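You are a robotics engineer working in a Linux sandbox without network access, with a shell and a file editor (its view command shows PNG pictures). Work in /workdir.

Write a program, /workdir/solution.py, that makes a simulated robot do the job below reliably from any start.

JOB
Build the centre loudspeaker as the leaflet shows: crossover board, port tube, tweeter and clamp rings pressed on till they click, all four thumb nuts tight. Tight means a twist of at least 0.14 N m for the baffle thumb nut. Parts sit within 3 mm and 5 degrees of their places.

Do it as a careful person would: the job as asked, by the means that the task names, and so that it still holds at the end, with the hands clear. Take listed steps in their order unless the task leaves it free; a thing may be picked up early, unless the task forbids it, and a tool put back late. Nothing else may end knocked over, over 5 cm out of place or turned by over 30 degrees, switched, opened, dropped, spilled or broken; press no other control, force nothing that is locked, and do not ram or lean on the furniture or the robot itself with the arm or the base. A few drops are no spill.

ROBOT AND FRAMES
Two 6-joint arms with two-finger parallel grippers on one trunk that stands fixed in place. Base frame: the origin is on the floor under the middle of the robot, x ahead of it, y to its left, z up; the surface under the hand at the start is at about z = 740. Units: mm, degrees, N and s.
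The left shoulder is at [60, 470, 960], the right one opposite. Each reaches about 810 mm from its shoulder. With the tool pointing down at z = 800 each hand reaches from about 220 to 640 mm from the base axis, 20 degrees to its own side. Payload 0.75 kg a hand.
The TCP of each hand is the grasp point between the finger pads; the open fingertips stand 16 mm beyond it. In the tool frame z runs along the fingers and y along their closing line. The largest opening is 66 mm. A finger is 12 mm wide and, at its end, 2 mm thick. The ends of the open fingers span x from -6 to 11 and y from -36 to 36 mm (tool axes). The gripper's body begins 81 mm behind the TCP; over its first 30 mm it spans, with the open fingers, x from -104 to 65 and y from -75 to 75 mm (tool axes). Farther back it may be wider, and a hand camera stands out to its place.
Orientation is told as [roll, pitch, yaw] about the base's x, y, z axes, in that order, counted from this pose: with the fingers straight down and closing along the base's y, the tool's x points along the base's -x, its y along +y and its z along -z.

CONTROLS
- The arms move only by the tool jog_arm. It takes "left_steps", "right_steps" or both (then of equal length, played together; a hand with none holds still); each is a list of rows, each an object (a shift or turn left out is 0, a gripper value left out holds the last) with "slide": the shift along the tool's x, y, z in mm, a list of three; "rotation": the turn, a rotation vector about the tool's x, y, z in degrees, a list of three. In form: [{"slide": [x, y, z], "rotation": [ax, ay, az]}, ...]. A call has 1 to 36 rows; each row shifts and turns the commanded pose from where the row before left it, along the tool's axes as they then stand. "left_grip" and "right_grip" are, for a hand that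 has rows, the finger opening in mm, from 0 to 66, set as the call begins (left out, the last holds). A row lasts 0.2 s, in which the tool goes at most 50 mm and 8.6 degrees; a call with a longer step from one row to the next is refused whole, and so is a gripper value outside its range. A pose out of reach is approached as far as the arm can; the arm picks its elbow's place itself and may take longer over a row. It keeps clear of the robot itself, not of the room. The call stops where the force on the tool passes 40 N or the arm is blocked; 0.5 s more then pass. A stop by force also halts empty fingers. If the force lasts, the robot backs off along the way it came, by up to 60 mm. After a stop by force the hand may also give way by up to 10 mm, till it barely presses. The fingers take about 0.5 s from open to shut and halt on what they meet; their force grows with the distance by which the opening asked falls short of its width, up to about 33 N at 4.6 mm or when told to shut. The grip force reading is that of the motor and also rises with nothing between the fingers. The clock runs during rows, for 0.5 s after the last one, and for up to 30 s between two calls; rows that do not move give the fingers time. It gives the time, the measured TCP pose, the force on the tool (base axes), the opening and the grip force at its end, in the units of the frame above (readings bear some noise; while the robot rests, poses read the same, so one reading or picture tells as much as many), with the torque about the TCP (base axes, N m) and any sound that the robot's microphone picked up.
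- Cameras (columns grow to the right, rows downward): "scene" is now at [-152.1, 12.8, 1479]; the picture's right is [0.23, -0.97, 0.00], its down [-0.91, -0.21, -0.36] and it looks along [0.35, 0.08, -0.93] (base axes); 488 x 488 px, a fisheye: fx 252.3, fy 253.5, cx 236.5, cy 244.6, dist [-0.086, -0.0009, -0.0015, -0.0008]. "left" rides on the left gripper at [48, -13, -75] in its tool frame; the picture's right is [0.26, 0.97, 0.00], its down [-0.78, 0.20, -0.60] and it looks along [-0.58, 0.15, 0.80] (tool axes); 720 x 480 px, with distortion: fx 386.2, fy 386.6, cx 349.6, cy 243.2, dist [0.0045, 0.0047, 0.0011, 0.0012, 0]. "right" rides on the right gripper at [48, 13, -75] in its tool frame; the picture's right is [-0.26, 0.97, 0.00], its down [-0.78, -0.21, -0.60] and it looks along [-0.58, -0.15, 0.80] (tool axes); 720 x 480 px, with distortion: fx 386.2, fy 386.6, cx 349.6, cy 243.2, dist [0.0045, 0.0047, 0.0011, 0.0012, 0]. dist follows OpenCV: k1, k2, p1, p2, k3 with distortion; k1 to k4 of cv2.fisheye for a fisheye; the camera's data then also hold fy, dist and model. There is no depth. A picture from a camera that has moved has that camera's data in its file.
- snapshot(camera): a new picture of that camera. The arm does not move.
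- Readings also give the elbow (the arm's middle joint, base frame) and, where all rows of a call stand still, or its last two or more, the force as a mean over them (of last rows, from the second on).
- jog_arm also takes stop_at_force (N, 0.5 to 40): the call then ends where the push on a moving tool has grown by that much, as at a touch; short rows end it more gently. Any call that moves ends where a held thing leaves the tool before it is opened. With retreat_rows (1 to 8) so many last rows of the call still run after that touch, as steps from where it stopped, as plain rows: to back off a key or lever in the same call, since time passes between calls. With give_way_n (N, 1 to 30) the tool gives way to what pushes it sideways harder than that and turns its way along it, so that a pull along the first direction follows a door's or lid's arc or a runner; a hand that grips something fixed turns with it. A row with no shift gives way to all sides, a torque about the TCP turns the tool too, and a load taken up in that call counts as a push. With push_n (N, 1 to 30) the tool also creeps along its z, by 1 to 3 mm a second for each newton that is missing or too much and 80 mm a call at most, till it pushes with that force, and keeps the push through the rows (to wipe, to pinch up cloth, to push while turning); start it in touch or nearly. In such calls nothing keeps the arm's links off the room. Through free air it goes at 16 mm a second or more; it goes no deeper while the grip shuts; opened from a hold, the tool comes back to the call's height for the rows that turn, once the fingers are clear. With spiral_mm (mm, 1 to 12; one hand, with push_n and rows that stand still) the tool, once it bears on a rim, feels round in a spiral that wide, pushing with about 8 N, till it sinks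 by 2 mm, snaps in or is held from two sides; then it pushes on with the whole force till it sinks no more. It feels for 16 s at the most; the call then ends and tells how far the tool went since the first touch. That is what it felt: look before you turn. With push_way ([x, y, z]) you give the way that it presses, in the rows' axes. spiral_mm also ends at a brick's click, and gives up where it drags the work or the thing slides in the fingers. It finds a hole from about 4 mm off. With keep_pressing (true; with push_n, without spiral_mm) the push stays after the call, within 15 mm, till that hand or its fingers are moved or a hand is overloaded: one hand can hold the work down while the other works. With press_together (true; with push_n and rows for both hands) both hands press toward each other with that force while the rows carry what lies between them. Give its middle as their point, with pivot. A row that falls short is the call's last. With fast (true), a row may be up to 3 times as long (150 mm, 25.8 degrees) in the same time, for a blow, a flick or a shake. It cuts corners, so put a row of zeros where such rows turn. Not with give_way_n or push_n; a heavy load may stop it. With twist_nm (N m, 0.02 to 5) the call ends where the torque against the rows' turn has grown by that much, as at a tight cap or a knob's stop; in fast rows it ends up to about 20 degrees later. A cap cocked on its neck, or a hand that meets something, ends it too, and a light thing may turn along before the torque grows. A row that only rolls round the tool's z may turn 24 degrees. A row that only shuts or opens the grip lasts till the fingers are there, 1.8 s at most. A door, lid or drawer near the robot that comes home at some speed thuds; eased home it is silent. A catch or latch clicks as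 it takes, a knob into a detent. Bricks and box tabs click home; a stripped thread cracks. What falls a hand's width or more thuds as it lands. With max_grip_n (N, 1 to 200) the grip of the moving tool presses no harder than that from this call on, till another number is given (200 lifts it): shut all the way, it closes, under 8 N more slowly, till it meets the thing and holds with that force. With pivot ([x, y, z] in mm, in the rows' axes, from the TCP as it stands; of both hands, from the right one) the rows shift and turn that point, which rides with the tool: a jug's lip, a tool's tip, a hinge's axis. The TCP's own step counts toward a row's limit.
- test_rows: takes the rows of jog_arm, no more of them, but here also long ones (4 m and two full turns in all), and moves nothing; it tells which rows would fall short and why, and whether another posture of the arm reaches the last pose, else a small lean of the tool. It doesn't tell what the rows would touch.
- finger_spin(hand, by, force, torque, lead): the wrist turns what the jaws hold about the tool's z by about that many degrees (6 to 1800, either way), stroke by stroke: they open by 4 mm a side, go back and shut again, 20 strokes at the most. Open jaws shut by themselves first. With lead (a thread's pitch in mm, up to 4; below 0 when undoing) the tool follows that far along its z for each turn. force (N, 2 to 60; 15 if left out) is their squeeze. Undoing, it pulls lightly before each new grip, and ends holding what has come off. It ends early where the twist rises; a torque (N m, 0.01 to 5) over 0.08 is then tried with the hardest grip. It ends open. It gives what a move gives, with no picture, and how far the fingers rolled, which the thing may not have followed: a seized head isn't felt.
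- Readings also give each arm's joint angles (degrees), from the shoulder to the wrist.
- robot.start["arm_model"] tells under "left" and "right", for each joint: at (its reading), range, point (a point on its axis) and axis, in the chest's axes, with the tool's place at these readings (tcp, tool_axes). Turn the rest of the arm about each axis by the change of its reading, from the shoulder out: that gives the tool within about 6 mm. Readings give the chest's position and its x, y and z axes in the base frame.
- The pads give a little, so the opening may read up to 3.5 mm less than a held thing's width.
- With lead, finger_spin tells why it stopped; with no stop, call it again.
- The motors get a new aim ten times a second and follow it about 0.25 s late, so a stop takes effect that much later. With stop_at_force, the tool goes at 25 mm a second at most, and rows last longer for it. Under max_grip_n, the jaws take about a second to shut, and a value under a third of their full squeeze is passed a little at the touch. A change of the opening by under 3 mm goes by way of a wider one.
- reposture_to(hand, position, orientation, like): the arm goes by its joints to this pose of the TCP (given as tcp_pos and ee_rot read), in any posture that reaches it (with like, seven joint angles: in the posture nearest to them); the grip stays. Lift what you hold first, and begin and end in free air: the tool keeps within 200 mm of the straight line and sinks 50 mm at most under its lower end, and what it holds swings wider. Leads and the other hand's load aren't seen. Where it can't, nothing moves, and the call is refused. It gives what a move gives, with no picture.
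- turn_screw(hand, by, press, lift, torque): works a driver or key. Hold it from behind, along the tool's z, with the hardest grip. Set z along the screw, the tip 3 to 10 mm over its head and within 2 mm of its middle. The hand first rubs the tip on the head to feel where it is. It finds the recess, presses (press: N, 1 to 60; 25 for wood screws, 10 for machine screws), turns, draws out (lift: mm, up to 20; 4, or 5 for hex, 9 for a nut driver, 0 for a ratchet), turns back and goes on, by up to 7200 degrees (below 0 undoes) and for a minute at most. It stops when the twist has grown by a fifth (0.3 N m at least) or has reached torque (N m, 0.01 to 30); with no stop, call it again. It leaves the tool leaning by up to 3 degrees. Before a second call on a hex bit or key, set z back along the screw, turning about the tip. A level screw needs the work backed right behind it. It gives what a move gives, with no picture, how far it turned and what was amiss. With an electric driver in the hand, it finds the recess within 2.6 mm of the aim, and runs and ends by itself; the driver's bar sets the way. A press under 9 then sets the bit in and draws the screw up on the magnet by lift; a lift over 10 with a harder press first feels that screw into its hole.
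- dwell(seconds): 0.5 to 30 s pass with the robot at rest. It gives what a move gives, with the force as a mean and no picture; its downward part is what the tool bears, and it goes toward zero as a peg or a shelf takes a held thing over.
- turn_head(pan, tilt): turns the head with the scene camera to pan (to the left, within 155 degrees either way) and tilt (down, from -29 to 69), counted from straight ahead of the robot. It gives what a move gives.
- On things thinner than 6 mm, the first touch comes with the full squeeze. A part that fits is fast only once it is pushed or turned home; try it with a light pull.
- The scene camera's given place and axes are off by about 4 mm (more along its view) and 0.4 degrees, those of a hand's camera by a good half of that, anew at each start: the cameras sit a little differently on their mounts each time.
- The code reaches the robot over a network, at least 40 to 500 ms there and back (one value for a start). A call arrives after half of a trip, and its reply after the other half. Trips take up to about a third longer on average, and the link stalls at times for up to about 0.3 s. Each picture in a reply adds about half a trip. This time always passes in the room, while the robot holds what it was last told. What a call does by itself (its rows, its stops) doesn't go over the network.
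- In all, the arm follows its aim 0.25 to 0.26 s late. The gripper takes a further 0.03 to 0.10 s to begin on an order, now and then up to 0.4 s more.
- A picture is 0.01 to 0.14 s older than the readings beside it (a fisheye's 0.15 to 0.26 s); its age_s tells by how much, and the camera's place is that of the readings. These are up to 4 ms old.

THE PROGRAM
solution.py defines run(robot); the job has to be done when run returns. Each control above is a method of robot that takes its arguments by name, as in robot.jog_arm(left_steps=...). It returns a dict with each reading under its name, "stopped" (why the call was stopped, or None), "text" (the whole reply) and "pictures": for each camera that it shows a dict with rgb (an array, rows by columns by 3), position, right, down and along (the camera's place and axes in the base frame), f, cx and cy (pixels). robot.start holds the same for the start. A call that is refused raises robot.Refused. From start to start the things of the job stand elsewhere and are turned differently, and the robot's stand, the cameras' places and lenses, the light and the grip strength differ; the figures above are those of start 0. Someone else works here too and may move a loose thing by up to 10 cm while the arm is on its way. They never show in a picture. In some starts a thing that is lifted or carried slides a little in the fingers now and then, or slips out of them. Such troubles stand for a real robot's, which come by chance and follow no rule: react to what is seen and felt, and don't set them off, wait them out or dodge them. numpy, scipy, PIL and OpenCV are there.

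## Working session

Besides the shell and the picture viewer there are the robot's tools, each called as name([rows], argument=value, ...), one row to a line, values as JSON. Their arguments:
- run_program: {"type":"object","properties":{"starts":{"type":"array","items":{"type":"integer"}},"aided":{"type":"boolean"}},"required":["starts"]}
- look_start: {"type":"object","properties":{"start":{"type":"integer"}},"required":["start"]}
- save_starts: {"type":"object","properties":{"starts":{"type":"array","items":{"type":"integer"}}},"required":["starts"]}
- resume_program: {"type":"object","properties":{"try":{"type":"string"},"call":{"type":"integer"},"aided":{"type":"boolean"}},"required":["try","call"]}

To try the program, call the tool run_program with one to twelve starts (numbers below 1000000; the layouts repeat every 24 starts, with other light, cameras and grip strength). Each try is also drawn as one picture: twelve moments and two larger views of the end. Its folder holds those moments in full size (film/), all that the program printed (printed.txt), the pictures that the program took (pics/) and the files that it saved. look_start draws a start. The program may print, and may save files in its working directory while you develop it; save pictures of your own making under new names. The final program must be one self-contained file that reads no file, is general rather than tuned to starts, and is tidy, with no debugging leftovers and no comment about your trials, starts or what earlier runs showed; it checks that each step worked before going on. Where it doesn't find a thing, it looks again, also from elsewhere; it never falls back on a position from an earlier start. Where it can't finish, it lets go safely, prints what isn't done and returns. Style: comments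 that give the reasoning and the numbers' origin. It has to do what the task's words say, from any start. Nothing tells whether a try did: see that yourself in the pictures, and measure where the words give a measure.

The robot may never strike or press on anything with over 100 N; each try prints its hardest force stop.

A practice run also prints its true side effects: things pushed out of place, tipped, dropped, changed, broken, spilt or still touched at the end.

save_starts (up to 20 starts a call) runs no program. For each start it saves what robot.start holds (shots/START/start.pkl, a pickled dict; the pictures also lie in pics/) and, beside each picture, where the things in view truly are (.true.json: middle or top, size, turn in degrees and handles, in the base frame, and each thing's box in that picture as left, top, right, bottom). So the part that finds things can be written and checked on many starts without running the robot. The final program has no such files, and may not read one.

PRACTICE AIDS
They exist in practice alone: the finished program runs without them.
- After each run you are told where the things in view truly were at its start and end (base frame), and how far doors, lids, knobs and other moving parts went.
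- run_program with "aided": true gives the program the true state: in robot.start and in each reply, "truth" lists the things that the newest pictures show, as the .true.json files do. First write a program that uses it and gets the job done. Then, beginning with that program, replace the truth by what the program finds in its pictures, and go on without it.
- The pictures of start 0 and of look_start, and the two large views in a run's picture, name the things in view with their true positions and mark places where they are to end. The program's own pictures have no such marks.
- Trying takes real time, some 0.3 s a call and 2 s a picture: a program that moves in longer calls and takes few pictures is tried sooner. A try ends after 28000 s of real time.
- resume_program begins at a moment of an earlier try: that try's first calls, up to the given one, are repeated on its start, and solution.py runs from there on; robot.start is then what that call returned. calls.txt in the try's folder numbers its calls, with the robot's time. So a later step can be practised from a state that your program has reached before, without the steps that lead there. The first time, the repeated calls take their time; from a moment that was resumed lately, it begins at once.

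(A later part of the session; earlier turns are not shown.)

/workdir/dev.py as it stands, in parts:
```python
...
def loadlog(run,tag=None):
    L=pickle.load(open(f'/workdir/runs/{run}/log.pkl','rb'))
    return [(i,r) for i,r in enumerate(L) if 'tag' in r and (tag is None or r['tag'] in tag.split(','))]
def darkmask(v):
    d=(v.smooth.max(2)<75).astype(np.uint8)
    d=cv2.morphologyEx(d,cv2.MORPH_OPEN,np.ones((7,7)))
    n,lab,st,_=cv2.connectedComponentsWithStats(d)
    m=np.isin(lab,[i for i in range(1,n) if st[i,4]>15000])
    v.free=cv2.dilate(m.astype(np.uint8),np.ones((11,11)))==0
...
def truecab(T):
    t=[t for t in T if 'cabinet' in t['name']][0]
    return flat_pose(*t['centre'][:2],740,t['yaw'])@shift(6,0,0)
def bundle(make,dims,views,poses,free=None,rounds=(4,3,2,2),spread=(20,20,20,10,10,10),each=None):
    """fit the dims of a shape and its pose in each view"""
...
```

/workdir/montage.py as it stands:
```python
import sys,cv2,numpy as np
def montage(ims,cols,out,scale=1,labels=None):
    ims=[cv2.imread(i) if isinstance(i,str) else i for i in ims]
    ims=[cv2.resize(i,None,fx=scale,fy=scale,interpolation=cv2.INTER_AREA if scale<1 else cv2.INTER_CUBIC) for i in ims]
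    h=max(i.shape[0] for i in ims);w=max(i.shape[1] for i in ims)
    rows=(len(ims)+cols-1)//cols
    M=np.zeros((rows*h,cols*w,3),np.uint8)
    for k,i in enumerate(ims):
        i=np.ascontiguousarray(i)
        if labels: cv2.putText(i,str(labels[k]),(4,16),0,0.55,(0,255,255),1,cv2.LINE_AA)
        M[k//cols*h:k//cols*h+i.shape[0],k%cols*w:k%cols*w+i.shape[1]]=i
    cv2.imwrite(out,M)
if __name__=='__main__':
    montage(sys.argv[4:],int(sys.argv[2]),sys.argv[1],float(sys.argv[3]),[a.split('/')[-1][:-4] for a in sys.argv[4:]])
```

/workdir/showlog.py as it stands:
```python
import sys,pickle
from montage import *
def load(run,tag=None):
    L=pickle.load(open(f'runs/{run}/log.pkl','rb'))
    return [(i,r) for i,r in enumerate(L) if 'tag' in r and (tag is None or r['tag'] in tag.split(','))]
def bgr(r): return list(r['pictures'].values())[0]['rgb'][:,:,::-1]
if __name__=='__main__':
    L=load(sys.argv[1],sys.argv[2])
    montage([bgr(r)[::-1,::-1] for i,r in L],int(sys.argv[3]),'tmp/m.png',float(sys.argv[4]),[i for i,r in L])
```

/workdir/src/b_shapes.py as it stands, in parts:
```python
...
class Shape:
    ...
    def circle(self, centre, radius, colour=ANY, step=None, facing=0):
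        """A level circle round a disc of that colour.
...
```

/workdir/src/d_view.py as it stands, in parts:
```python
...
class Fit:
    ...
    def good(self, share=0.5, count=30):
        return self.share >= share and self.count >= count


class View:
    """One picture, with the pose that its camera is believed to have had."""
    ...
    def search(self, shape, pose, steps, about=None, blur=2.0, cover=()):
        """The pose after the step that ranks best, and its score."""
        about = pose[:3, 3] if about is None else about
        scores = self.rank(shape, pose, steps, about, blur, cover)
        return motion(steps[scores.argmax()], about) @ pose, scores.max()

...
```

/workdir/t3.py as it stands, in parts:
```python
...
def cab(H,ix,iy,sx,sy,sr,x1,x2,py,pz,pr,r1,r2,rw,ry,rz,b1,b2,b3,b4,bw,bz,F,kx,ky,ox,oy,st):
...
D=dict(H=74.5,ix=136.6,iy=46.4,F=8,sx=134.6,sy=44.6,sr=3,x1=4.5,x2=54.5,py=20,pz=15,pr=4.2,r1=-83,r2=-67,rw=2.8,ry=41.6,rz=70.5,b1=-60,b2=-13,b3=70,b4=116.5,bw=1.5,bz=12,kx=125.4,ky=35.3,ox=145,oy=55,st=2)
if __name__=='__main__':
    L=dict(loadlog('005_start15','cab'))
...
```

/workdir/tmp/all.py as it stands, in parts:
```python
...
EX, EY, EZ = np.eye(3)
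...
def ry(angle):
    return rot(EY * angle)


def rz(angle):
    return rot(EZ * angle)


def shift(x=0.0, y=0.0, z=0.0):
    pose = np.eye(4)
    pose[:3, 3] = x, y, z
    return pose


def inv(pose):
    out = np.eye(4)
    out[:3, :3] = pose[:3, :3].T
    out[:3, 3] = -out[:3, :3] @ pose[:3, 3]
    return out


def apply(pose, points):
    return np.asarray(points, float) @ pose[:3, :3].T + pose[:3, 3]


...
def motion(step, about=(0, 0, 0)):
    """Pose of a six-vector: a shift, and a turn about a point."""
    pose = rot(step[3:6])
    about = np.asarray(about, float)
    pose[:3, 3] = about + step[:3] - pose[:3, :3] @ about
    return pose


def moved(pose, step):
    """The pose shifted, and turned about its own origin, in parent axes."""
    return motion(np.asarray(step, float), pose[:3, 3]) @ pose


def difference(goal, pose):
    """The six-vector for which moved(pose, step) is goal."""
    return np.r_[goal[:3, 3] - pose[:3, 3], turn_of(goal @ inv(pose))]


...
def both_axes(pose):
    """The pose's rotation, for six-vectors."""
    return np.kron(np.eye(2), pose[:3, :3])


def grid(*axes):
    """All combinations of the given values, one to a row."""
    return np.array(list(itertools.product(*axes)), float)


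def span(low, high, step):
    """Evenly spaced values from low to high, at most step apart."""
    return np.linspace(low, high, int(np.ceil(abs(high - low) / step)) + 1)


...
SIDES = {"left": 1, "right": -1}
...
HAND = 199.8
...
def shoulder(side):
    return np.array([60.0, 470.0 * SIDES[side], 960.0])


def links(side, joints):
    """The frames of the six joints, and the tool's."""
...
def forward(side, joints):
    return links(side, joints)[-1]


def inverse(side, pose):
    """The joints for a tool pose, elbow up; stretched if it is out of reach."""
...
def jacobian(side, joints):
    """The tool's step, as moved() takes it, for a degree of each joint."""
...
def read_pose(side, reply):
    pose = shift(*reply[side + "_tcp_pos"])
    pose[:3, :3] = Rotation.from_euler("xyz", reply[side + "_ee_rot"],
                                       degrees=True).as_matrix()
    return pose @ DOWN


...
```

View /workdir/tmp/m.png

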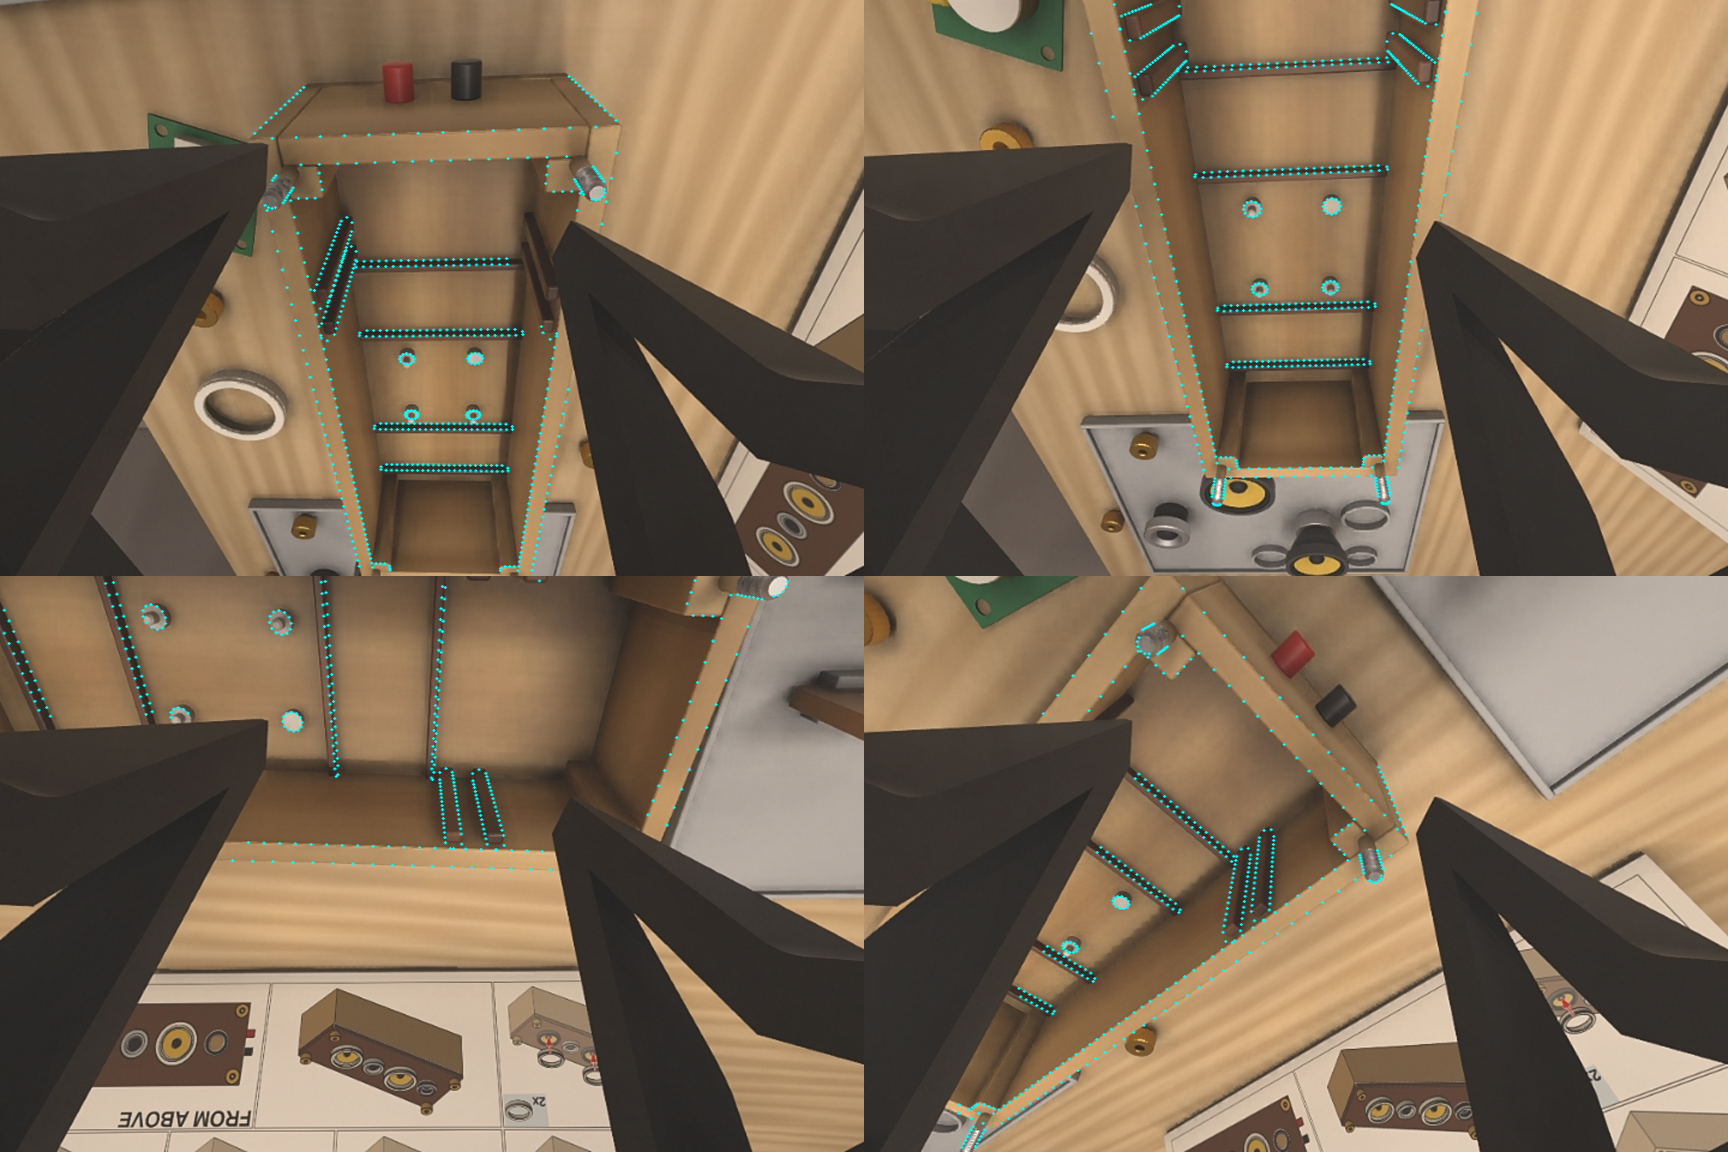

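```bash
cd /workdir; python3 - <<'E'
from dev import *
L=dict(loadlog('005_start15','cab'))
def crop(k,x,y,w,h,s): 
    im=L[k]['pictures']['left']['rgb'][y:y+h,x:x+w,::-1].astype(float)
    return cv2.resize((255*(im/230)**0.8).clip(0,255).astype(np.uint8),None,fx=s,fy=s,interpolation=cv2.INTER_CUBIC)
montage([crop(20,220,0,260,190,3),crop(12,80,0,260,190,3),crop(12,330,120,130,120,5),crop(18,430,110,110,120,5)],2,'tmp/m.png')
im=L[20]['pictures']['left']['rgb']; print(im[45:70,360].T)
E
```

```text
[[157 153 149 144 141 137 136  99  77  88  97 121 122 123 123 123  92 114 143 145 147 152 158 160 163]
 [125 121 118 115 113 110 111  78  55  63  70  95  96  96  96  96  65  88 116 116 116 120 125 127 129]
 [ 92  89  87  85  83  82  86  57  39  48  56  80  81  82  82  81  47  66  90  89  86  89  92  92  93]]
```

View /workdir/tmp/m.png

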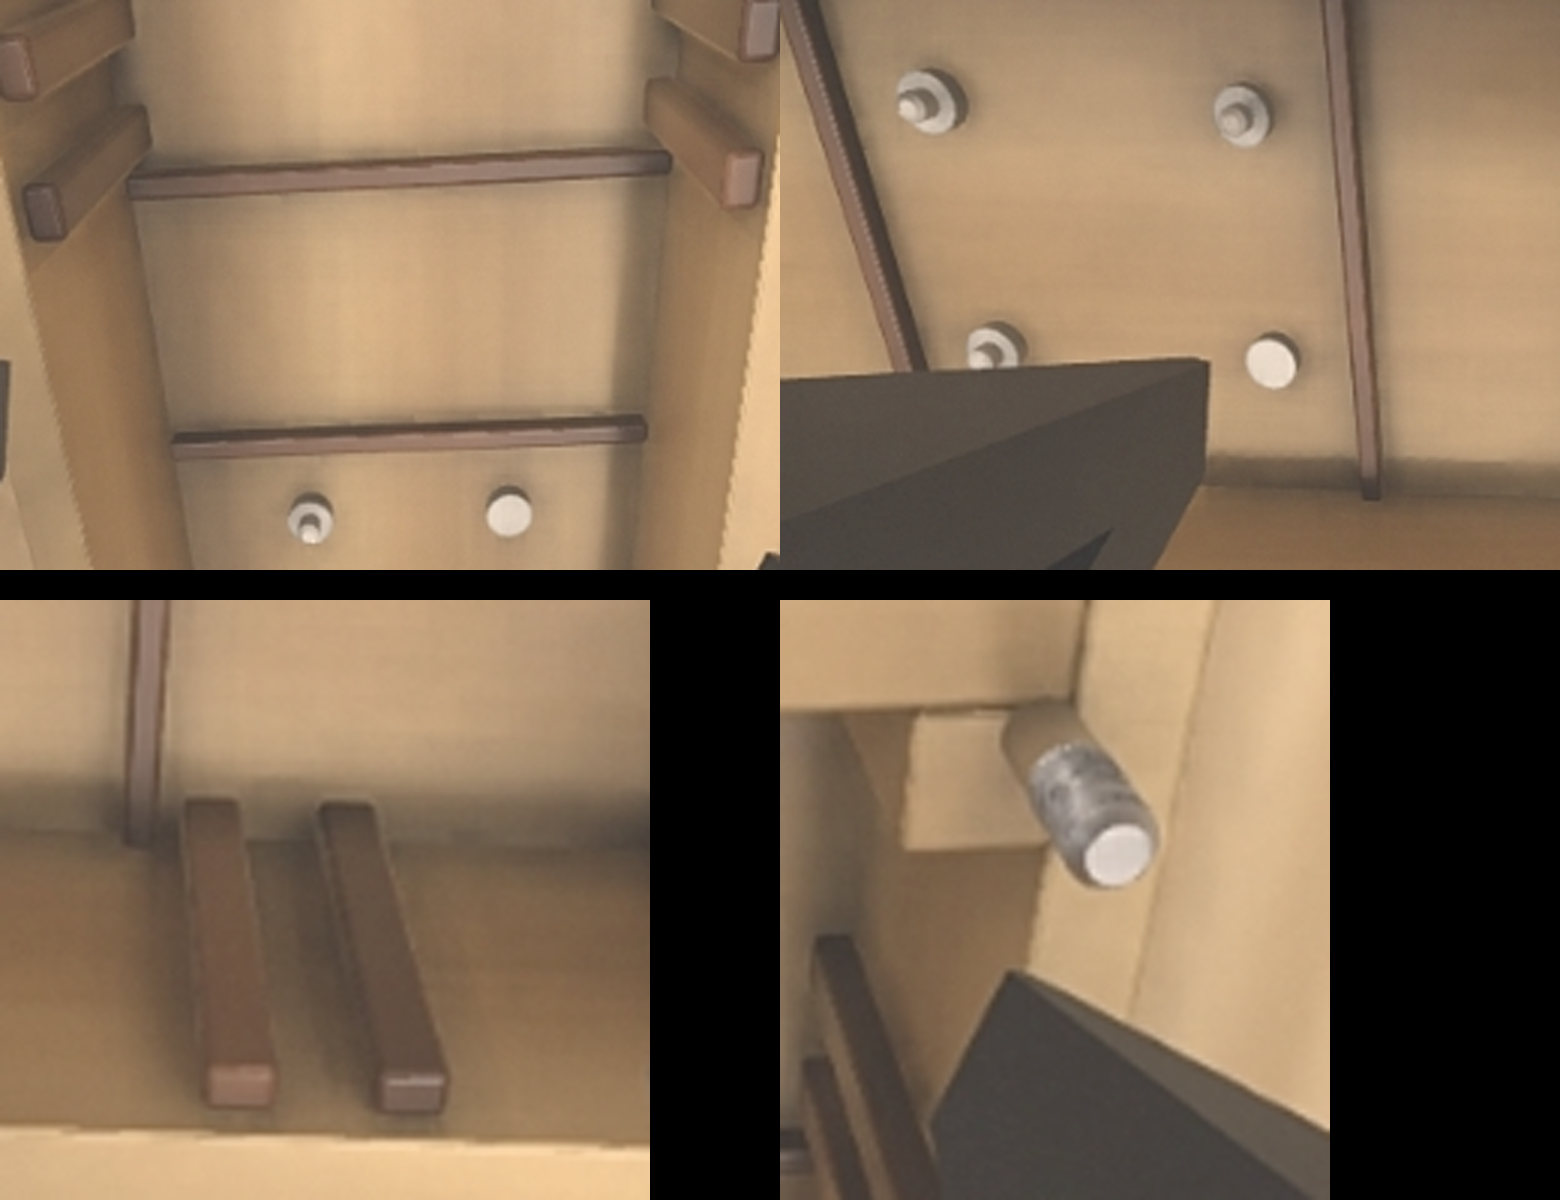

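```bash
cd /workdir; cat > t4.py <<'E'
from t3 import *
D.update(H=74.5,F=9,sx=134.1,sy=44.1,x1=5,x2=55,pz=14,pr=4.4,r1=-83,r2=-66.7,rw=2.9,ry=42,rz=70.5,b1=-59.5,b2=-12.5,b3=70.5,b4=117.5,bw=1.5,bz=13)
S=cab(**D)
def camview(r):
    side=list(r['pictures'])[0]; v=View(r['pictures'][side]); darkmask(v); v.side=side
    return v
def mount(L0,side):
    return inv(read_pose(side,L0))@View(L0['pictures'][side]).given
if __name__=='__main__':
  out={}
  for st in map(int,sys.argv[1:]):
    L=pickle.load(open(f'runs/007_start{st}/log.pkl','rb'))
    C=truecab(sum([r['truth'] for r in L if 'truth' in r],[]))
    for side in SIDES:
        M=mount(L[0],side)
        items=[(i,r) for i,r in enumerate(L) if r.get('tag') in('cal','cal2') and side in r['pictures']]
        V=[camview(r) for i,r in items]
        Q=[inverse(side,v.given@inv(M)) for v in V]
        F=[]
        for v in V[:8]:
            steps=grid([0],[0],[0],span(-6,6,1),span(-6,6,1),span(-7,7,1))
            P,sc=v.search(S,C,steps,about=v.camera[:3,3]+[0,0,100],blur=4.0)
            F.append(v.fit(S,P,(8,8,8,3,3,3),reaches=(10,8,6,4,3,2,2)))
        def solve(F):
            from scipy.optimize import least_squares
            def res(d):
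                o=[d/3]
                for v,q,f in zip(V,Q,F):
                    if f.good(.55,100): o.append(difference(forward(side,q+d)@M@inv(v.camera)@f.pose,C)/[2,2,2,.7,.7,.7])
                return np.concatenate(o)
            return least_squares(res,np.zeros(6),loss='soft_l1').x
        d=solve(F); n0=sum(f.good(.55,100) for f in F)
        for it in range(2):
            F=[]
            for v,q in zip(V,Q):
                v.camera=forward(side,q+d)@M
                P,sc=v.search(S,C,grid(span(-6,6,1),span(-6,6,1),[-3,0,3],[0],[0],[-1,0,1]),blur=1.5)
                F.append(v.fit(S,P,(5,5,5,2,2,2),reaches=(4,3,2,2)))
            if it==0: d=solve(F)
        print(st,side,n0,d,'share',np.array([f.share for f in F]).round(2).min(),'rms',np.array([difference(f.pose,C) for f in F]).std(0),flush=True)
        out[st,side]=dict(idx=[i for i,r in items],Q=Q,M=M,d=d,rel=[inv(v.camera)@f.pose for v,f in zip(V,F)],share=[f.share for f in F],sure=[f.sureness for f in F],C=C)
  pickle.dump(out,open('tmp/cal_%s.pkl'%sys.argv[1],'wb'))
E
export OMP_NUM_THREADS=1 OPENBLAS_NUM_THREADS=1; time (python3 t4.py 0 1 2 3 4 5 & python3 t4.py 6 7 8 9 10 11; wait)
```

```text
0 left 7 [ 0.78  1.07 -1.76 -4.06  2.31  0.83] share 0.71 rms [1.46 3.11 1.77 0.2  0.18 0.42]
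6 left 8 [ 1.36  1.14 -1.68 -4.59  2.08  0.01] share 0.76 rms [0.58 2.36 2.16 0.23 0.13 0.06]
0 right 8 [ 0.98  0.52 -0.48 -3.09  1.14 -1.86] share 0.79 rms [1.94 0.75 1.28 0.07 0.24 0.07]
6 right 8 [-1.86 -1.01  0.79  4.42 -0.31 -0.41] share 0.76 rms [0.92 1.5  1.11 0.17 0.24 0.15]
1 left 8 [-0.55 -0.11 -0.22  0.02  2.11 -0.56] share 0.7 rms [1.37 0.91 0.86 0.22 0.11 0.15]
7 left 8 [ 0.    1.24 -1.58 -0.51  2.01  2.93] share 0.68 rms [1.38 1.19 1.4  0.22 0.1  0.2 ]
1 right 8 [ 0.01  0.59 -0.89  0.53  1.09 -1.3 ] share 0.66 rms [1.44 0.61 0.79 0.1  0.21 0.18]
7 right 8 [-1.24 -0.55  0.87  3.97 -1.46  4.81] share 0.75 rms [1.38 0.87 0.71 0.04 0.15 0.08]
2 left 8 [-1.2  -0.17 -0.33  2.61  1.22  1.13] share 0.78 rms [0.73 0.36 0.91 0.11 0.16 0.22]
8 left 8 [ 0.56 -1.13  1.08 -0.76 -1.55  0.59] share 0.74 rms [0.65 1.5  1.33 0.22 0.11 0.08]
2 right 7 [ 0.09 -0.06 -0.25 -0.63  0.73  0.82] share 0.77 rms [0.57 0.61 0.6  0.19 0.14 0.17]
8 right 8 [-0.44 -1.13  1.29  1.68 -1.11  0.85] share 0.76 rms [1.78 2.93 1.88 0.09 0.14 0.22]
3 left 8 [ 0.37 -0.28  0.4  -1.27  0.01 -1.  ] share 0.79 rms [0.7  0.85 0.65 0.13 0.12 0.29]
9 left 7 [-1.31 -0.13 -0.45  2.63  2.68 -2.9 ] share 0.74 rms [0.46 0.59 0.44 0.13 0.11 0.06]
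3 right 8 [-1.91 -1.27  1.28  5.29 -0.52  3.56] share 0.83 rms [0.89 1.36 1.18 0.12 0.18 0.17]
9 right 8 [-0.9   0.67 -0.69  1.47  1.01 -0.74] share 0.72 rms [1.53 2.12 2.1  0.33 0.47 0.21]
4 left 8 [ 0.56 -0.58  0.51 -0.1  -1.12 -0.11] share 0.67 rms [2.1  1.85 1.65 0.21 0.27 0.19]
10 left 8 [-0.19 -0.51  0.26  1.07 -0.41  0.31] share 0.74 rms [0.74 0.62 0.6  0.14 0.22 0.15]
4 right 8 [ 0.33  0.08  0.33 -1.75  0.55 -1.3 ] share 0.77 rms [0.98 0.5  0.61 0.06 0.14 0.08]
10 right 8 [-0.51 -0.48  0.5   2.12 -0.23  1.31] share 0.75 rms [1.64 2.22 1.14 0.21 0.17 0.09]
5 left 8 [-0.09 -0.19  0.1  -1.48 -0.11 -0.08] share 0.76 rms [1.7  1.27 0.56 0.14 0.12 0.1 ]
11 left 7 [-0.35 -1.19  0.46  0.58 -0.21 -0.76] share 0.72 rms [2.71 2.75 1.41 0.15 0.13 0.19]
5 right 8 [ 0.74  0.95 -0.93 -3.68  1.52  1.94] share 0.81 rms [0.78 1.39 0.9  0.25 0.14 0.19]
11 right 7 [-1.4  -0.39 -0.12  3.83  0.53 -0.62] share 0.71 rms [1.12 1.23 0.83 0.33 0.3  0.24]
real	1m17.463s
user	2m30.592s
sys	0m2.499s
```

```bash
cd /workdir; cat > t5.py <<'E'
from t4 import *
O={**pickle.load(open('tmp/cal_0.pkl','rb')),**pickle.load(open('tmp/cal_6.pkl','rb'))}
V=[];P=[]
for st in (0,3,5,6,8):
    L=pickle.load(open(f'runs/007_start{st}/log.pkl','rb'))
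    for side in SIDES:
        o=O[st,side]
        for i,rel in list(zip(o['idx'],o['rel']))[:12]:
            v=camview(L[i]); v.camera=o['C']@inv(rel);V.append(v);P.append(o['C'])
D2,P=bundle(cab,D,V,P,[k for k in D if k not in('ox',)],rounds=(2,2,2,2,2))
E
time python3 t5.py; python3 - <<'E'
from dev import *
O={**pickle.load(open('tmp/cal_0.pkl','rb')),**pickle.load(open('tmp/cal_6.pkl','rb'))}
for k in [(0,'left'),(11,'left'),(7,'right')]:
    o=O[k];print(k)
    for q,rel in zip(o['Q'],o['rel']):
        T=o['C']@inv(rel)@inv(o['M']);R=forward(k[1],q);d=difference(T,R)
        print(q.round(0),R[:3,3].round(0),d.round(1),(both_axes(R).T@d).round(1))
E
```

```text
H=74.86(0.05) ix=136.46(0.02) iy=46.25(0.02) F=10.08(0.06) sx=134.27(0.02) sy=44.11(0.02) sr=2.90(0.01) x1=4.98(0.05) x2=55.02(0.05) py=20.01(0.03) pz=14.34(0.06) pr=4.49(0.02) r1=-83.18(0.04) r2=-67.00(0.04) rw=3.15(0.03) ry=41.95(0.03) rz=71.10(0.10) b1=-58.55(0.03) b2=-11.51(0.03) b3=71.52(0.03) b4=118.57(0.05) bw=2.25(0.02) bz=13.89(0.06) kx=125.34(0.04) ky=35.22(0.03) oy=54.88(0.02) st=2.12(0.04) median px 0.18
(0, 'left')
[  -2.   53.   43.   37.   92. -121.] [614. 369. 906.] [-4.2 -0.3 -5.   3.6  2.4 -1. ] [ 0.8 -4.6  4.6  3.8  2.1 -1. ]
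[  -4.    4.  115.   39.   69. -118.] [401. 374. 948.] [-6.5 -4.3 -3.1  3.   2.3 -2.5] [-2.4 -6.3  5.1  3.7  2.6  0.7]
[ 21.  23.  86.  26.  69. -53.] [466. 222. 937.] [-1.  -0.8 -4.7  4.   0.5 -1.4] [ 1.3 -0.   4.7 -0.9  4.2  0.7]
[ 71.  40.  49. -33.  89.  82.] [336.  -8. 989.] [ 6.   1.4  6.8  2.2 -3.7  1.4] [-8.8  0.6 -2.4 -2.  -4.  -0.6]
[45. 22. 80. -5. 68. 16.] [424. 133. 961.] [ 6.2  0.1  0.4  4.1 -1.6  0.1] [-5.2  3.3  0.8 -4.3  0.7  0.8]
[ 51.  -5. 118.  37.  33.  -6.] [ 283.   95. 1005.] [-4.4 -7.1 -5.7  3.8 -0.9 -1.4] [ 3.8 -4.3  8.3 -2.7  2.3  2.1]
[  7.  12.  96.  26.  70. -88.] [467. 336. 969.] [-3.  -2.4 -2.5  3.9  1.6 -1.3] [-0.9 -3.1  3.3  1.8  4.   0.6]
[ 12. -10. 120.  30.  56. -77.] [379. 316. 986.] [-2.  -2.7 -4.3  3.5  1.3 -1.8] [ 0.3 -2.9  4.6  1.2  3.7  1.6]
[ 54.  -5. 123. -23.  44.  55.] [322. 207. 946.] [ 8.6  2.   2.3  3.  -2.3 -1. ] [-8.1  3.9  1.3 -2.7 -1.5  2.4]
[ 54.   8.  90. -17.  73.  47.] [ 358.  153. 1019.] [ 8.   1.8  3.9  3.5 -2.6  0.5] [-8.4  3.4 -1.  -3.9 -1.9  0.6]
[ 26.  21.  91.  22.  57. -61.] [468. 203. 924.] [-0.9 -2.2 -3.8  3.8  0.3 -1.5] [-0.3 -1.2  4.3  0.   3.8  1.5]
[  -2.   14.  105.   42.   64. -120.] [470. 367. 933.] [-6.9 -5.9 -3.1  2.9  2.2 -2.5] [-4.  -6.8  5.4  3.7  2.2  0.9]
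[ 38.  14.  96.  -3.  58. -29.] [425. 202. 940.] [ 3.9 -0.9  0.4  3.9 -0.9 -0.6] [-2.3  3.3  0.5 -2.1  3.2  1.4]
[ 68.  49.  48. -35.  78.  90.] [383. -30. 906.] [ 5.7  0.9  7.1  2.3 -3.5  0.8] [-8.8 -0.9 -2.5 -1.4 -4.   0.3]
[ 68.  49.  47. -35.  79.  89.] [383. -30. 914.] [ 5.5  1.1  7.3  2.3 -3.6  0.9] [-8.8 -0.7 -2.7 -1.4 -4.1  0.1]
[ 68.  49.  45. -35.  82.  88.] [383. -29. 928.] [ 5.4  1.4  7.1  2.3 -3.5  1. ] [-8.7 -0.3 -2.6 -1.6 -4.  -0. ]
[ 68.  49.  45. -35.  81.  88.] [383. -30. 922.] [ 5.2  1.4  7.   2.2 -3.6  1. ] [-8.4 -0.2 -2.6 -1.5 -4.1  0. ]
[ 68.  49.  48. -36.  78.  91.] [383. -29. 906.] [ 5.3  1.2  7.5  2.3 -3.5  0.7] [-8.8 -0.5 -3.  -1.4 -4.   0.3]
[ 68.  50.  47. -36.  78.  89.] [390. -31. 906.] [ 5.7  0.9  7.2  2.3 -3.5  0.9] [-8.8 -0.9 -2.5 -1.5 -4.   0.2]
[ 68.  51.  48. -36.  78.  90.] [383. -29. 897.] [ 5.5  0.9  7.2  2.3 -3.6  0.7] [-8.6 -0.7 -2.7 -1.4 -4.   0.3]
[ 68.  49.  53. -36.  76.  92.] [379. -19. 886.] [ 6.4  0.5  7.1  2.3 -3.6  0.5] [-9.2 -1.2 -2.2 -1.3 -4.1  0.4]
[ 68.  49.  49. -36.  77.  91.] [383. -28. 906.] [ 6.   0.8  7.3  2.3 -3.6  0.8] [-9.1 -1.2 -2.4 -1.4 -4.1  0.3]
[ 68.  49.  49. -36.  77.  91.] [383. -29. 906.] [ 5.8  1.1  7.6  2.3 -3.5  0.7] [-9.2 -0.8 -2.7 -1.4 -4.   0.3]
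(11, 'left')
[ 38.  30.  68.  -4.  97. -65.] [424. 208. 960.] [-0.1  2.2  7.7 -1.3  0.4 -0.5] [ 3.4 -2.  -6.9  0.  -1.3  0.8]
[  25.   28.   74.   13.   83. -115.] [469. 233. 942.] [ 2.6  4.7  6.1 -1.3 -0.2 -0.3] [ 3.5 -1.7 -7.2 -1.  -0.7  0.5]
[   4.   54.   40.   23.  113. -136.] [539. 366. 901.] [ 1.2  8.3  1.4 -1.7 -0.7  0.5] [ 4.  -6.1 -4.4 -1.7 -0.5  0.6]
[ 28. -28. 138.  19.  48. -52.] [280. 302. 975.] [-3.8  4.4  6.5 -0.9 -0.2 -0.3] [ 1.9 -1.3 -8.4  0.2 -0.9  0.1]
[ 41.  10. 100.   5.  69.  35.] [346. 196. 941.] [-4.1 -4.6  9.  -0.9  0.2 -0.2] [ 4.2 -5.5 -8.4  0.9  0.1  0.3]
[  -9.  -22.  146.   41.   64. -104.] [261. 381. 930.] [-0.6  8.   5.4 -0.5 -0.9 -0.2] [ 3.1  0.8 -9.1 -0.4 -0.7  0.6]
[ 40.  27.  78.  -9.  78. -76.] [440. 190. 927.] [-0.1  2.7  7.2 -1.1  0.5 -0.5] [ 3.4 -1.4 -6.7 -0.2 -1.2  0.5]
[ 13.   2. 108.  18.  76. -94.] [374. 336. 966.] [ 0.6  5.7  5.7 -1.2 -0.4 -0.2] [ 3.7 -1.2 -7.1 -0.5 -1.1  0.5]
[  17.   41.   56.   29.   89. -122.] [530. 225. 940.] [ 3.8  5.7  4.8 -1.3 -0.4 -0.4] [ 3.7 -0.5 -7.5 -0.9 -0.7  0.8]
[  -5.    9.  114.   37.   67. -113.] [407. 390. 918.] [ 1.2  8.   3.8 -0.8 -0.8 -0. ] [ 4.4  0.9 -7.7 -0.6 -0.8  0.5]
[ 25. -23. 142.  39.  45. -69.] [267. 274. 952.] [-2.9  5.4  6.1 -0.8 -0.3 -0.1] [ 1.6 -1.3 -8.4  0.  -0.9  0.1]
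[  21.   34.   54.    8.  106. -125.] [487. 280. 993.] [ 5.3  3.6  5.2 -1.3  0.  -0.7] [ 4.9 -0.9 -6.6 -0.8 -0.6  1. ]
[ 21.  14. 104.  37.  45. -94.] [463. 222. 931.] [-1.3  6.5  5.  -0.9 -0.5 -0. ] [ 2.8 -0.2 -7.8 -0.5 -0.9  0.1]
[  38.   27.   60.   -6.   86. -139.] [ 480.  172. 1021.] [ 4.7  1.3  7.5 -1.   0.4 -0.7] [ 5.9 -1.  -6.6 -1.1 -0.5  0.6]
[  38.   27.   58.   -6.   88. -139.] [ 479.  172. 1032.] [ 5.1  1.1  7.4 -1.   0.6 -0.8] [ 6.4 -0.8 -6.4 -1.1 -0.6  0.6]
[  38.   28.   53.   -6.   92. -140.] [ 479.  172. 1052.] [ 5.2  1.2  7.7 -1.   0.5 -0.8] [ 6.5 -0.9 -6.7 -1.1 -0.6  0.6]
[  38.   28.   54.   -6.   90. -140.] [ 480.  171. 1043.] [ 4.8  1.6  7.9 -1.   0.5 -0.8] [ 6.1 -1.3 -7.  -1.1 -0.5  0.6]
[  38.   28.   58.   -6.   86. -140.] [ 481.  170. 1022.] [ 4.7  1.6  7.7 -1.1  0.4 -0.7] [ 5.9 -1.3 -6.8 -1.1 -0.4  0.5]
[  37.   29.   56.   -6.   87. -140.] [ 488.  170. 1022.] [ 3.9  1.7  7.9 -1.1  0.3 -0.7] [ 5.2 -1.5 -7.1 -1.2 -0.4  0.5]
[  38.   29.   59.   -6.   87. -140.] [ 482.  170. 1009.] [ 4.7  1.7  7.5 -1.1  0.4 -0.7] [ 5.8 -1.5 -6.7 -1.2 -0.5  0.5]
[  37.   28.   61.   -6.   85. -140.] [ 481.  178. 1008.] [ 4.2  1.7  7.6 -1.1  0.3 -0.7] [ 5.4 -1.6 -6.9 -1.2 -0.4  0.5]
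[  38.   27.   60.   -6.   86. -140.] [ 480.  171. 1017.] [ 4.7  1.5  7.5 -1.1  0.5 -0.7] [ 5.9 -1.2 -6.6 -1.1 -0.5  0.5]
[  38.   27.   60.   -6.   86. -140.] [ 480.  171. 1017.] [ 4.7  1.7  7.4 -1.1  0.5 -0.7] [ 5.9 -1.4 -6.6 -1.2 -0.5  0.5]
(7, 'right')
[ 62.   4. 119.   5.  22.   5.] [262. -72. 927.] [ 3.4 -1.   0.8  3.9  4.7 -7.5] [-1.6 -3.2 -0.4 -0.9 -1.4  9.5]
[ 57.  17. 100.  32.  33. -31.] [299.  -3. 934.] [ 4.3 -3.5  8.2  3.1  5.7 -7.3] [-4.  -3.6 -8.4 -1.1 -2.3  9.4]
[ 20.   5. 108.  37.  62. -93.] [ 396. -238.  972.] [ 6.  -0.5  6.2  3.5  3.1 -7.6] [-2.4 -6.1 -5.6  2.  -3.6  7.9]
[ 25.  11.  99.  36.  80. -92.] [ 353. -207.  981.] [ 4.   2.9  6.   2.   3.1 -7.2] [-5.  -3.6 -4.8  2.  -4.3  6.6]
[ 54.  10. 106.  17.  31. -28.] [325. -54. 948.] [ 5.  -1.4  2.8  4.   4.7 -7.3] [-1.9 -5.2 -2.1 -0.5 -2.1  9.4]
[61. 12. 97. -1. 35.  4.] [315. -16. 978.] [ 2.  -0.8  1.   4.3  5.  -6.6] [-0.9 -2.  -0.6 -1.6 -1.2  9.1]
[57. 23. 78. -8. 61.  9.] [370. -43. 966.] [-1.1 -0.8  1.4  4.5  4.  -6.4] [ 0.8  0.3 -1.7 -3.7 -0.3  8. ]
[ 61.  18.  97. -14.  31.   6.] [343. -17. 937.] [ 2.3 -1.9 -0.5  4.7  4.7 -6.7] [ 1.  -2.9  0.5 -1.4 -0.8  9.3]
[ 39.  30.  63.  17.  74. -63.] [452. -85. 994.] [ 1.9  0.7  4.3  3.9  3.5 -6.4] [-2.  -2.3 -3.7 -0.4 -3.9  7.3]
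[ 35.   9. 105.  34.  55. -82.] [ 358. -148.  953.] [ 4.9  0.6  5.7  3.   3.7 -7.7] [-2.7 -5.1 -4.8  1.4 -3.4  8.3]
[ 53.   4. 105.  24.  50. -35.] [273. -81. 984.] [ 2.2  1.8  4.3  3.   4.7 -7.2] [-4.1 -1.1 -2.9 -1.3 -2.9  8.5]
[ 60.  19.  90. -18.  46.  35.] [358. -40. 948.] [-0.1 -1.1 -2.9  5.   4.  -6.6] [ 2.  -0.8  2.3 -2.5  0.6  8.8]
[ 39.  31.  69.  19.  60. -43.] [468. -68. 953.] [ 4.  -0.5  4.4  4.2  3.8 -6.8] [-2.4 -4.  -3.8 -1.2 -3.3  8.1]
[ 29.  27.  87.  41.  63. -74.] [ 431. -128.  920.] [ 7.3 -0.7  6.9  2.6  3.9 -7.5] [-4.3 -5.7 -7.1  0.7 -4.1  7.8]
[ 29.  26.  87.  41.  65. -74.] [ 429. -129.  927.] [ 7.3 -0.6  6.3  2.6  3.8 -7.5] [-4.  -5.7 -6.6  0.7 -4.2  7.7]
[ 29.  24.  86.  40.  67. -71.] [ 426. -130.  946.] [ 6.7 -0.4  7.3  2.7  3.9 -7.3] [-4.7 -4.9 -7.2  0.5 -4.2  7.6]
[ 29.  24.  86.  40.  66. -72.] [ 429. -129.  947.] [ 6.8 -0.5  7.   2.8  3.9 -7.3] [-4.4 -5.2 -7.   0.6 -4.2  7.6]
[ 29.  25.  87.  41.  64. -74.] [ 431. -129.  940.] [ 7.2 -0.9  6.5  2.8  3.9 -7.4] [-3.9 -5.9 -6.8  0.8 -4.1  7.7]
[ 29.  26.  85.  41.  65. -74.] [ 439. -130.  935.] [ 7.1 -1.1  7.   2.8  3.9 -7.4] [-4.  -5.6 -7.3  0.8 -4.1  7.7]
[ 29.  26.  87.  41.  64. -75.] [ 433. -131.  926.] [ 7.8 -1.1  6.9  2.7  3.9 -7.5] [-4.1 -6.2 -7.4  0.8 -4.1  7.8]
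[ 30.  26.  86.  41.  64. -74.] [ 430. -123.  930.] [ 7.3 -0.8  6.9  2.7  3.9 -7.4] [-4.2 -5.8 -7.2  0.8 -4.1  7.8]
[ 29.  26.  87.  41.  64. -75.] [ 431. -129.  926.] [ 7.4 -0.8  6.8  2.7  3.8 -7.5] [-4.2 -5.9 -7.   0.8 -4.1  7.8]
[ 29.  26.  87.  41.  64. -75.] [ 431. -129.  926.] [ 7.5 -0.9  6.9  2.6  3.9 -7.5] [-4.1 -5.9 -7.2  0.8 -4.1  7.8]
real	0m20.137s
user	0m19.924s
sys	0m0.441s
```

```bash
cd /workdir; sed -i 's/^D.update.*/D.update(H=74.9,ix=136.4,iy=46.25,F=10,sx=134.2,sy=44.1,sr=2.9,x1=5,x2=55,pz=14.4,pr=4.5,r1=-83.1,r2=-67,rw=3.1,ry=42,rz=71,b1=-58.5,b2=-11.5,b3=71.5,b4=118.5,bw=2.2,bz=13.9,kx=125.3,ky=35.25,oy=54.9,st=2.1)/' t4.py; export OMP_NUM_THREADS=1 OPENBLAS_NUM_THREADS=1; (python3 t4.py 0 1 2 3 4 5 & python3 t4.py 6 7 8 9 10 11; wait) >/dev/null
cat > t6.py <<'E'
from dev import *
from scipy.optimize import minimize,least_squares
O={**pickle.load(open('tmp/cal_0.pkl','rb')),**pickle.load(open('tmp/cal_6.pkl','rb'))}
names=[f'off{i}' for i in range(6)]+[f'gain{i}' for i in range(6)]+[f'sin{i}' for i in range(6)]+[f'cos{i}' for i in range(6)]+['g1','g2','g3','g4']
for f in ['base','sh','el','fr','wr','ro','tool']: names+=[f+'_'+a for a in('x','y','z','rx','ry','rz')]
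names+=['cab_x','cab_y','cab_rz']
def grav(side,q):
    *fr,tool=links(side,q);J=jacobian(side,q)
    ms=[(0.8,apply(fr[1],[20,0,200]),1),(0.9,apply(fr[2],[0,0,170]),2),(0.9,apply(fr[5],[0,0,80]),5)]
    return np.array([sum(m*9.81*np.cross(p-fr[j][:3,3],-EZ)@J[3:,j]/1000 for m,p,k in ms if k>=j) for j in range(6)])
def model(side,q,x,M,g):
    a=np.radians(q);q=q+x[:6]+x[6:12]*(q-[30,20,90,0,70,0])/57.3+x[12:18]*np.sin(a)+x[18:24]*np.cos(a)+np.r_[0,x[24:28],0]*g
    s=-SIDES[side];e=[motion(x[28+6*i:34+6*i]) for i in range(7)]
    return shift(*shoulder(side))@e[0]@rz(s*q[0])@e[1]@ry(q[1])@shift(59.5,0,300)@e[2]@ry(q[2])@e[3]@rz(s*q[3])@shift(z=300)@e[4]@ry(q[4])@e[5]@rz(s*q[5])@shift(z=HAND)@shift(*M[:3,3])@e[6]@shift(*-M[:3,3])@M
data=[]
for (st,side),o in O.items():
    W=[np.linalg.cholesky(s+1e-9*np.eye(6)).T for s in o['sure']];G=[grav(side,q) for q in o['Q']]
    def res(x):
        C=moved(o['C'],[x[-3],x[-2],0,0,0,x[-1]])
        return np.concatenate([w@difference(model(side,q,x,o['M'],g)@rel,C) for q,rel,w,g in list(zip(o['Q'],o['rel'],W,G))[:15]])
    x=np.zeros(len(names))
    idx=list(range(6))+[names.index(n) for n in('base_x','base_y','base_z','tool_x','tool_y','tool_z')]
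    def put(y): z=np.zeros(len(names));z[idx]=y;return z
    x=put(least_squares(lambda y:np.r_[res(put(y)),y/4],np.zeros(12)).x)
    r=res(x);J=np.array([(res(x+e*1e-3)-r)/1e-3 for e in np.eye(len(x))]).T
    print(st,side,x[idx],r.std());data.append((J,J@x-r))
pickle.dump((names,data,list(O)),open('tmp/lin.pkl','wb'))
E
python3 t6.py
cat > t7.py <<'E'
from dev import *
names,data,keys=pickle.load(open('tmp/lin.pkl','rb'))
v=np.ones(len(names));s2=1.
for it in range(600):
    X=[];S=[];num=0;den=0
    for J,y in data:
        C=np.linalg.inv(J.T@J/s2+np.diag(1/v));x=C@J.T@y/s2;X.append(x);g=1-np.diag(C)/v;S.append(g);num+=((y-J@x)**2).sum();den+=len(y)-g.sum()
    X=np.array(X);v=np.maximum((X**2).sum(0)/np.maximum(np.sum(S,0),1e-12),1e-8);s2=num/den
print('noise',s2**.5)
for n,a,m in zip(names,v**.5,X.mean(0)):
    if a>.02: print('%s sd %.2f mean %.2f'%(n,a,m),end='; ')
E
python3 t7.py
```

```text
0 left [ 1.02  0.28 -0.03 -3.79  1.63  1.47  4.12 -3.44  1.73 -3.56  1.98 -0.22] 2.164941521388299
0 right [ 1.    0.35 -0.08 -3.06  1.14 -1.75  4.67  2.63  1.14  0.74  2.56 -1.43] 2.313438099949427
1 left [ 0.29 -0.09 -0.18  0.13  2.2  -0.29  8.13  3.77 -0.26  1.86  0.27 -2.24] 1.8699696519759064
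1 right [-0.3  -0.19 -0.14  0.49  0.76 -1.51 -0.25  1.81  0.24 -0.16  1.81  4.08] 3.496701681801111
2 left [-0.15  0.08 -0.47  2.49  1.2   1.91  8.37  7.48  1.23 -0.74 -0.25 -0.85] 2.0284593571298832
2 right [-0.48  0.1  -0.54 -0.58  0.96  0.4  -3.64  5.26 -1.56  1.1   0.06 -1.63] 1.8253795577764826
3 left [ 0.42 -0.02  0.4  -1.23 -0.02 -1.07  1.52 -0.33  2.57 -0.22  0.13  0.25] 2.1239064121771825
3 right [-1.58 -0.25  0.09  5.22 -0.47  3.93 -1.62 -5.04  1.46 -0.02  0.56 -1.27] 3.0469053725935007
4 left [ 0.28 -0.08  0.15  0.06 -1.24 -0.38 -2.37  1.98  1.68 -1.34 -1.84  0.65] 2.0695187096413905
4 right [ 0.43  0.39  0.25 -1.8   0.61 -1.15  0.72  2.66  4.06  2.07 -0.52 -0.24] 2.529553888573778
5 left [ 0.06  0.15  0.45 -1.55 -0.37  0.14 -0.73 -5.36  4.46  0.85  5.08 -1.79] 2.9393279625452995
5 right [ 1.39  0.02  0.34 -3.81  1.31  2.54  8.32  0.98 -1.26 -1.3  -1.08 -1.6 ] 2.1262049546939896
6 left [ 1.23  0.65 -0.39 -4.51  2.2  -0.44  6.42 -5.4   2.57  0.47  2.73 -0.97] 4.7945758892762
6 right [-1.65 -0.1   0.1   4.55 -0.32 -0.33 -1.51 -2.12  1.06 -1.57 -0.89 -2.78] 2.749183948626695
7 left [ 0.2  -0.05 -0.02 -0.44  1.49  3.04  5.79  0.59  0.34 -1.25 -0.94  2.76] 1.9038165916110865
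7 right [-1.26 -0.07  0.08  4.01 -1.27  4.9  -2.03 -2.61  0.72  0.61  0.19  2.35] 1.6304592349989726
8 left [ 0.2   0.08 -0.   -0.65 -1.29  0.27 -3.7  -0.43  2.24  0.73 -0.96 -1.33] 2.9894935520452126
8 right [-0.51  0.09 -0.59  1.52 -0.63  1.04 -4.5  -1.65 -1.91  1.85  1.59 -4.06] 2.3753860030963287
9 left [-1.12 -0.11 -0.58  2.66  2.75 -2.86  2.71  0.83  0.03  1.71 -0.61 -0.26] 3.0390263589836475
9 right [-0.11 -0.22  0.11  1.47  0.98 -0.36  6.74 -4.06 -1.37 -0.36 -2.19  3.54] 2.8143016665447083
10 left [-0.78 -0.33 -0.12  1.   -0.29 -0.2  -5.22 -3.99 -0.83  0.44  0.99  0.26] 2.348512157149038
10 right [-0.37 -0.27 -0.21  2.36 -0.21  1.44  1.62 -4.96 -1.5   1.93  3.79  1.5 ] 3.4359007481864494
11 left [-0.04  0.01 -0.44  0.75 -0.17 -0.62 -1.18  0.94  0.34  4.53 -2.69 -5.41] 1.7869005996046352
11 right [-1.58 -0.21 -0.3   3.72  0.57 -0.55 -2.65 -1.04  0.17 -2.37  0.23  0.51] 2.868010515968007
noise 1.4895334092033794
off0 sd 0.48 mean -0.05; off1 sd 0.13 mean 0.01; off2 sd 0.18 mean -0.02; off3 sd 1.51 mean 0.10; off4 sd 0.71 mean 0.15; off5 sd 1.29 mean 0.21; gain1 sd 0.04 mean 0.02; sin0 sd 0.06 mean 0.02; sin2 sd 0.07 mean 0.02; sin4 sd 0.07 mean -0.00; cos0 sd 0.08 mean 0.01; cos3 sd 0.17 mean 0.04; cos4 sd 0.02 mean -0.00; cos5 sd 0.04 mean -0.01; g3 sd 0.16 mean -0.04; g4 sd 0.14 mean -0.05; base_x sd 2.74 mean 0.32; base_y sd 2.42 mean -0.46; base_z sd 0.20 mean 0.02; base_rx sd 0.17 mean 0.04; base_ry sd 0.28 mean -0.10; base_rz sd 0.48 mean -0.08; sh_y sd 0.43 mean -0.03; sh_z sd 0.20 mean 0.02; sh_rx sd 0.06 mean 0.01; sh_ry sd 0.13 mean 0.01; sh_rz sd 0.48 mean -0.08; el_x sd 0.37 mean 0.07; el_y sd 0.43 mean -0.03; el_z sd 0.66 mean 0.50; el_rx sd 0.04 mean 0.01; el_ry sd 0.18 mean -0.02; el_rz sd 0.03 mean -0.00; fr_x sd 0.34 mean 0.05; fr_y sd 0.43 mean -0.03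; fr_z sd 0.47 mean 0.21; fr_rx sd 0.05 mean -0.01; fr_ry sd 0.18 mean -0.02; fr_rz sd 1.52 mean 0.26; wr_y sd 0.17 mean -0.01; wr_z sd 0.47 mean 0.21; wr_rx sd 0.02 mean 0.00; wr_ry sd 0.71 mean 0.15; wr_rz sd 1.52 mean 0.26; ro_x sd 0.40 mean -0.09; ro_y sd 0.17 mean -0.01; ro_z sd 1.45 mean -0.06; ro_rx sd 0.08 mean 0.02; ro_ry sd 0.71 mean 0.15; ro_rz sd 1.29 mean 0.16; tool_x sd 1.67 mean 0.01; tool_y sd 1.49 mean 0.20; tool_z sd 1.45 mean -0.06; tool_rx sd 0.17 mean -0.02; tool_ry sd 0.13 mean -0.03; cab_x sd 2.74 mean -0.32; cab_y sd 2.42 mean 0.46; cab_rz sd 0.17 mean 0.01; 
```

```bash
cd /workdir; python3 - <<'E'
from dev import *
L=loadlog('007_start3','finger')
ims=[];lab=[]
for i,r in L:
    s=list(r['pictures'])[0]; g=r['read'][s+'_finger_gap'];print(i,s,g)
    if s=='left' and round(g) not in (50,8) :
        im=r['pictures'][s]['rgb'][:,:,::-1].astype(float); im=(255*(im/200)**0.6).clip(0,255).astype(np.uint8).copy()
        for x in range(0,720,50): 
            for y in range(0,480,50): cv2.circle(im,(x,y),2 if x%100==0 and y%100==0 else 1,(0,255,0),-1)
        ims.append(im);lab.append(g)
montage(ims,2,'tmp/m.png',1.2,lab)
E
python3 showlog.py 008_start15 grip 3 0.8; cp tmp/m.png tmp/m1.png; python3 - <<'E'
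import os; os.chdir('/workdir')
from dev import *
L=loadlog('007_start3','finger')
ims=[];lab=[]
for i,r in L:
    s=list(r['pictures'])[0]; g=r['read'][s+'_finger_gap']
    if s=='left' and round(g) not in (50,8) :
        im=r['pictures'][s]['rgb'][:,:,::-1].astype(float); im=(255*(im/200)**0.6).clip(0,255).astype(np.uint8).copy()
        for x in range(0,720,50): 
            for y in range(0,480,50): cv2.circle(im,(x,y),2 if x%100==0 and y%100==0 else 1,(0,255,0),-1)
        ims.append(im);lab.append(g)
montage(ims,2,'tmp/m.png',1,lab)
E
```

```text
64 left 49.8
66 left 34.8
68 left 20.2
70 left 8.0
72 left 0.0
74 left 65.4
136 right 49.8
138 right 35.0
140 right 20.0
142 right 7.9
144 right 0.1
146 right 65.4
```

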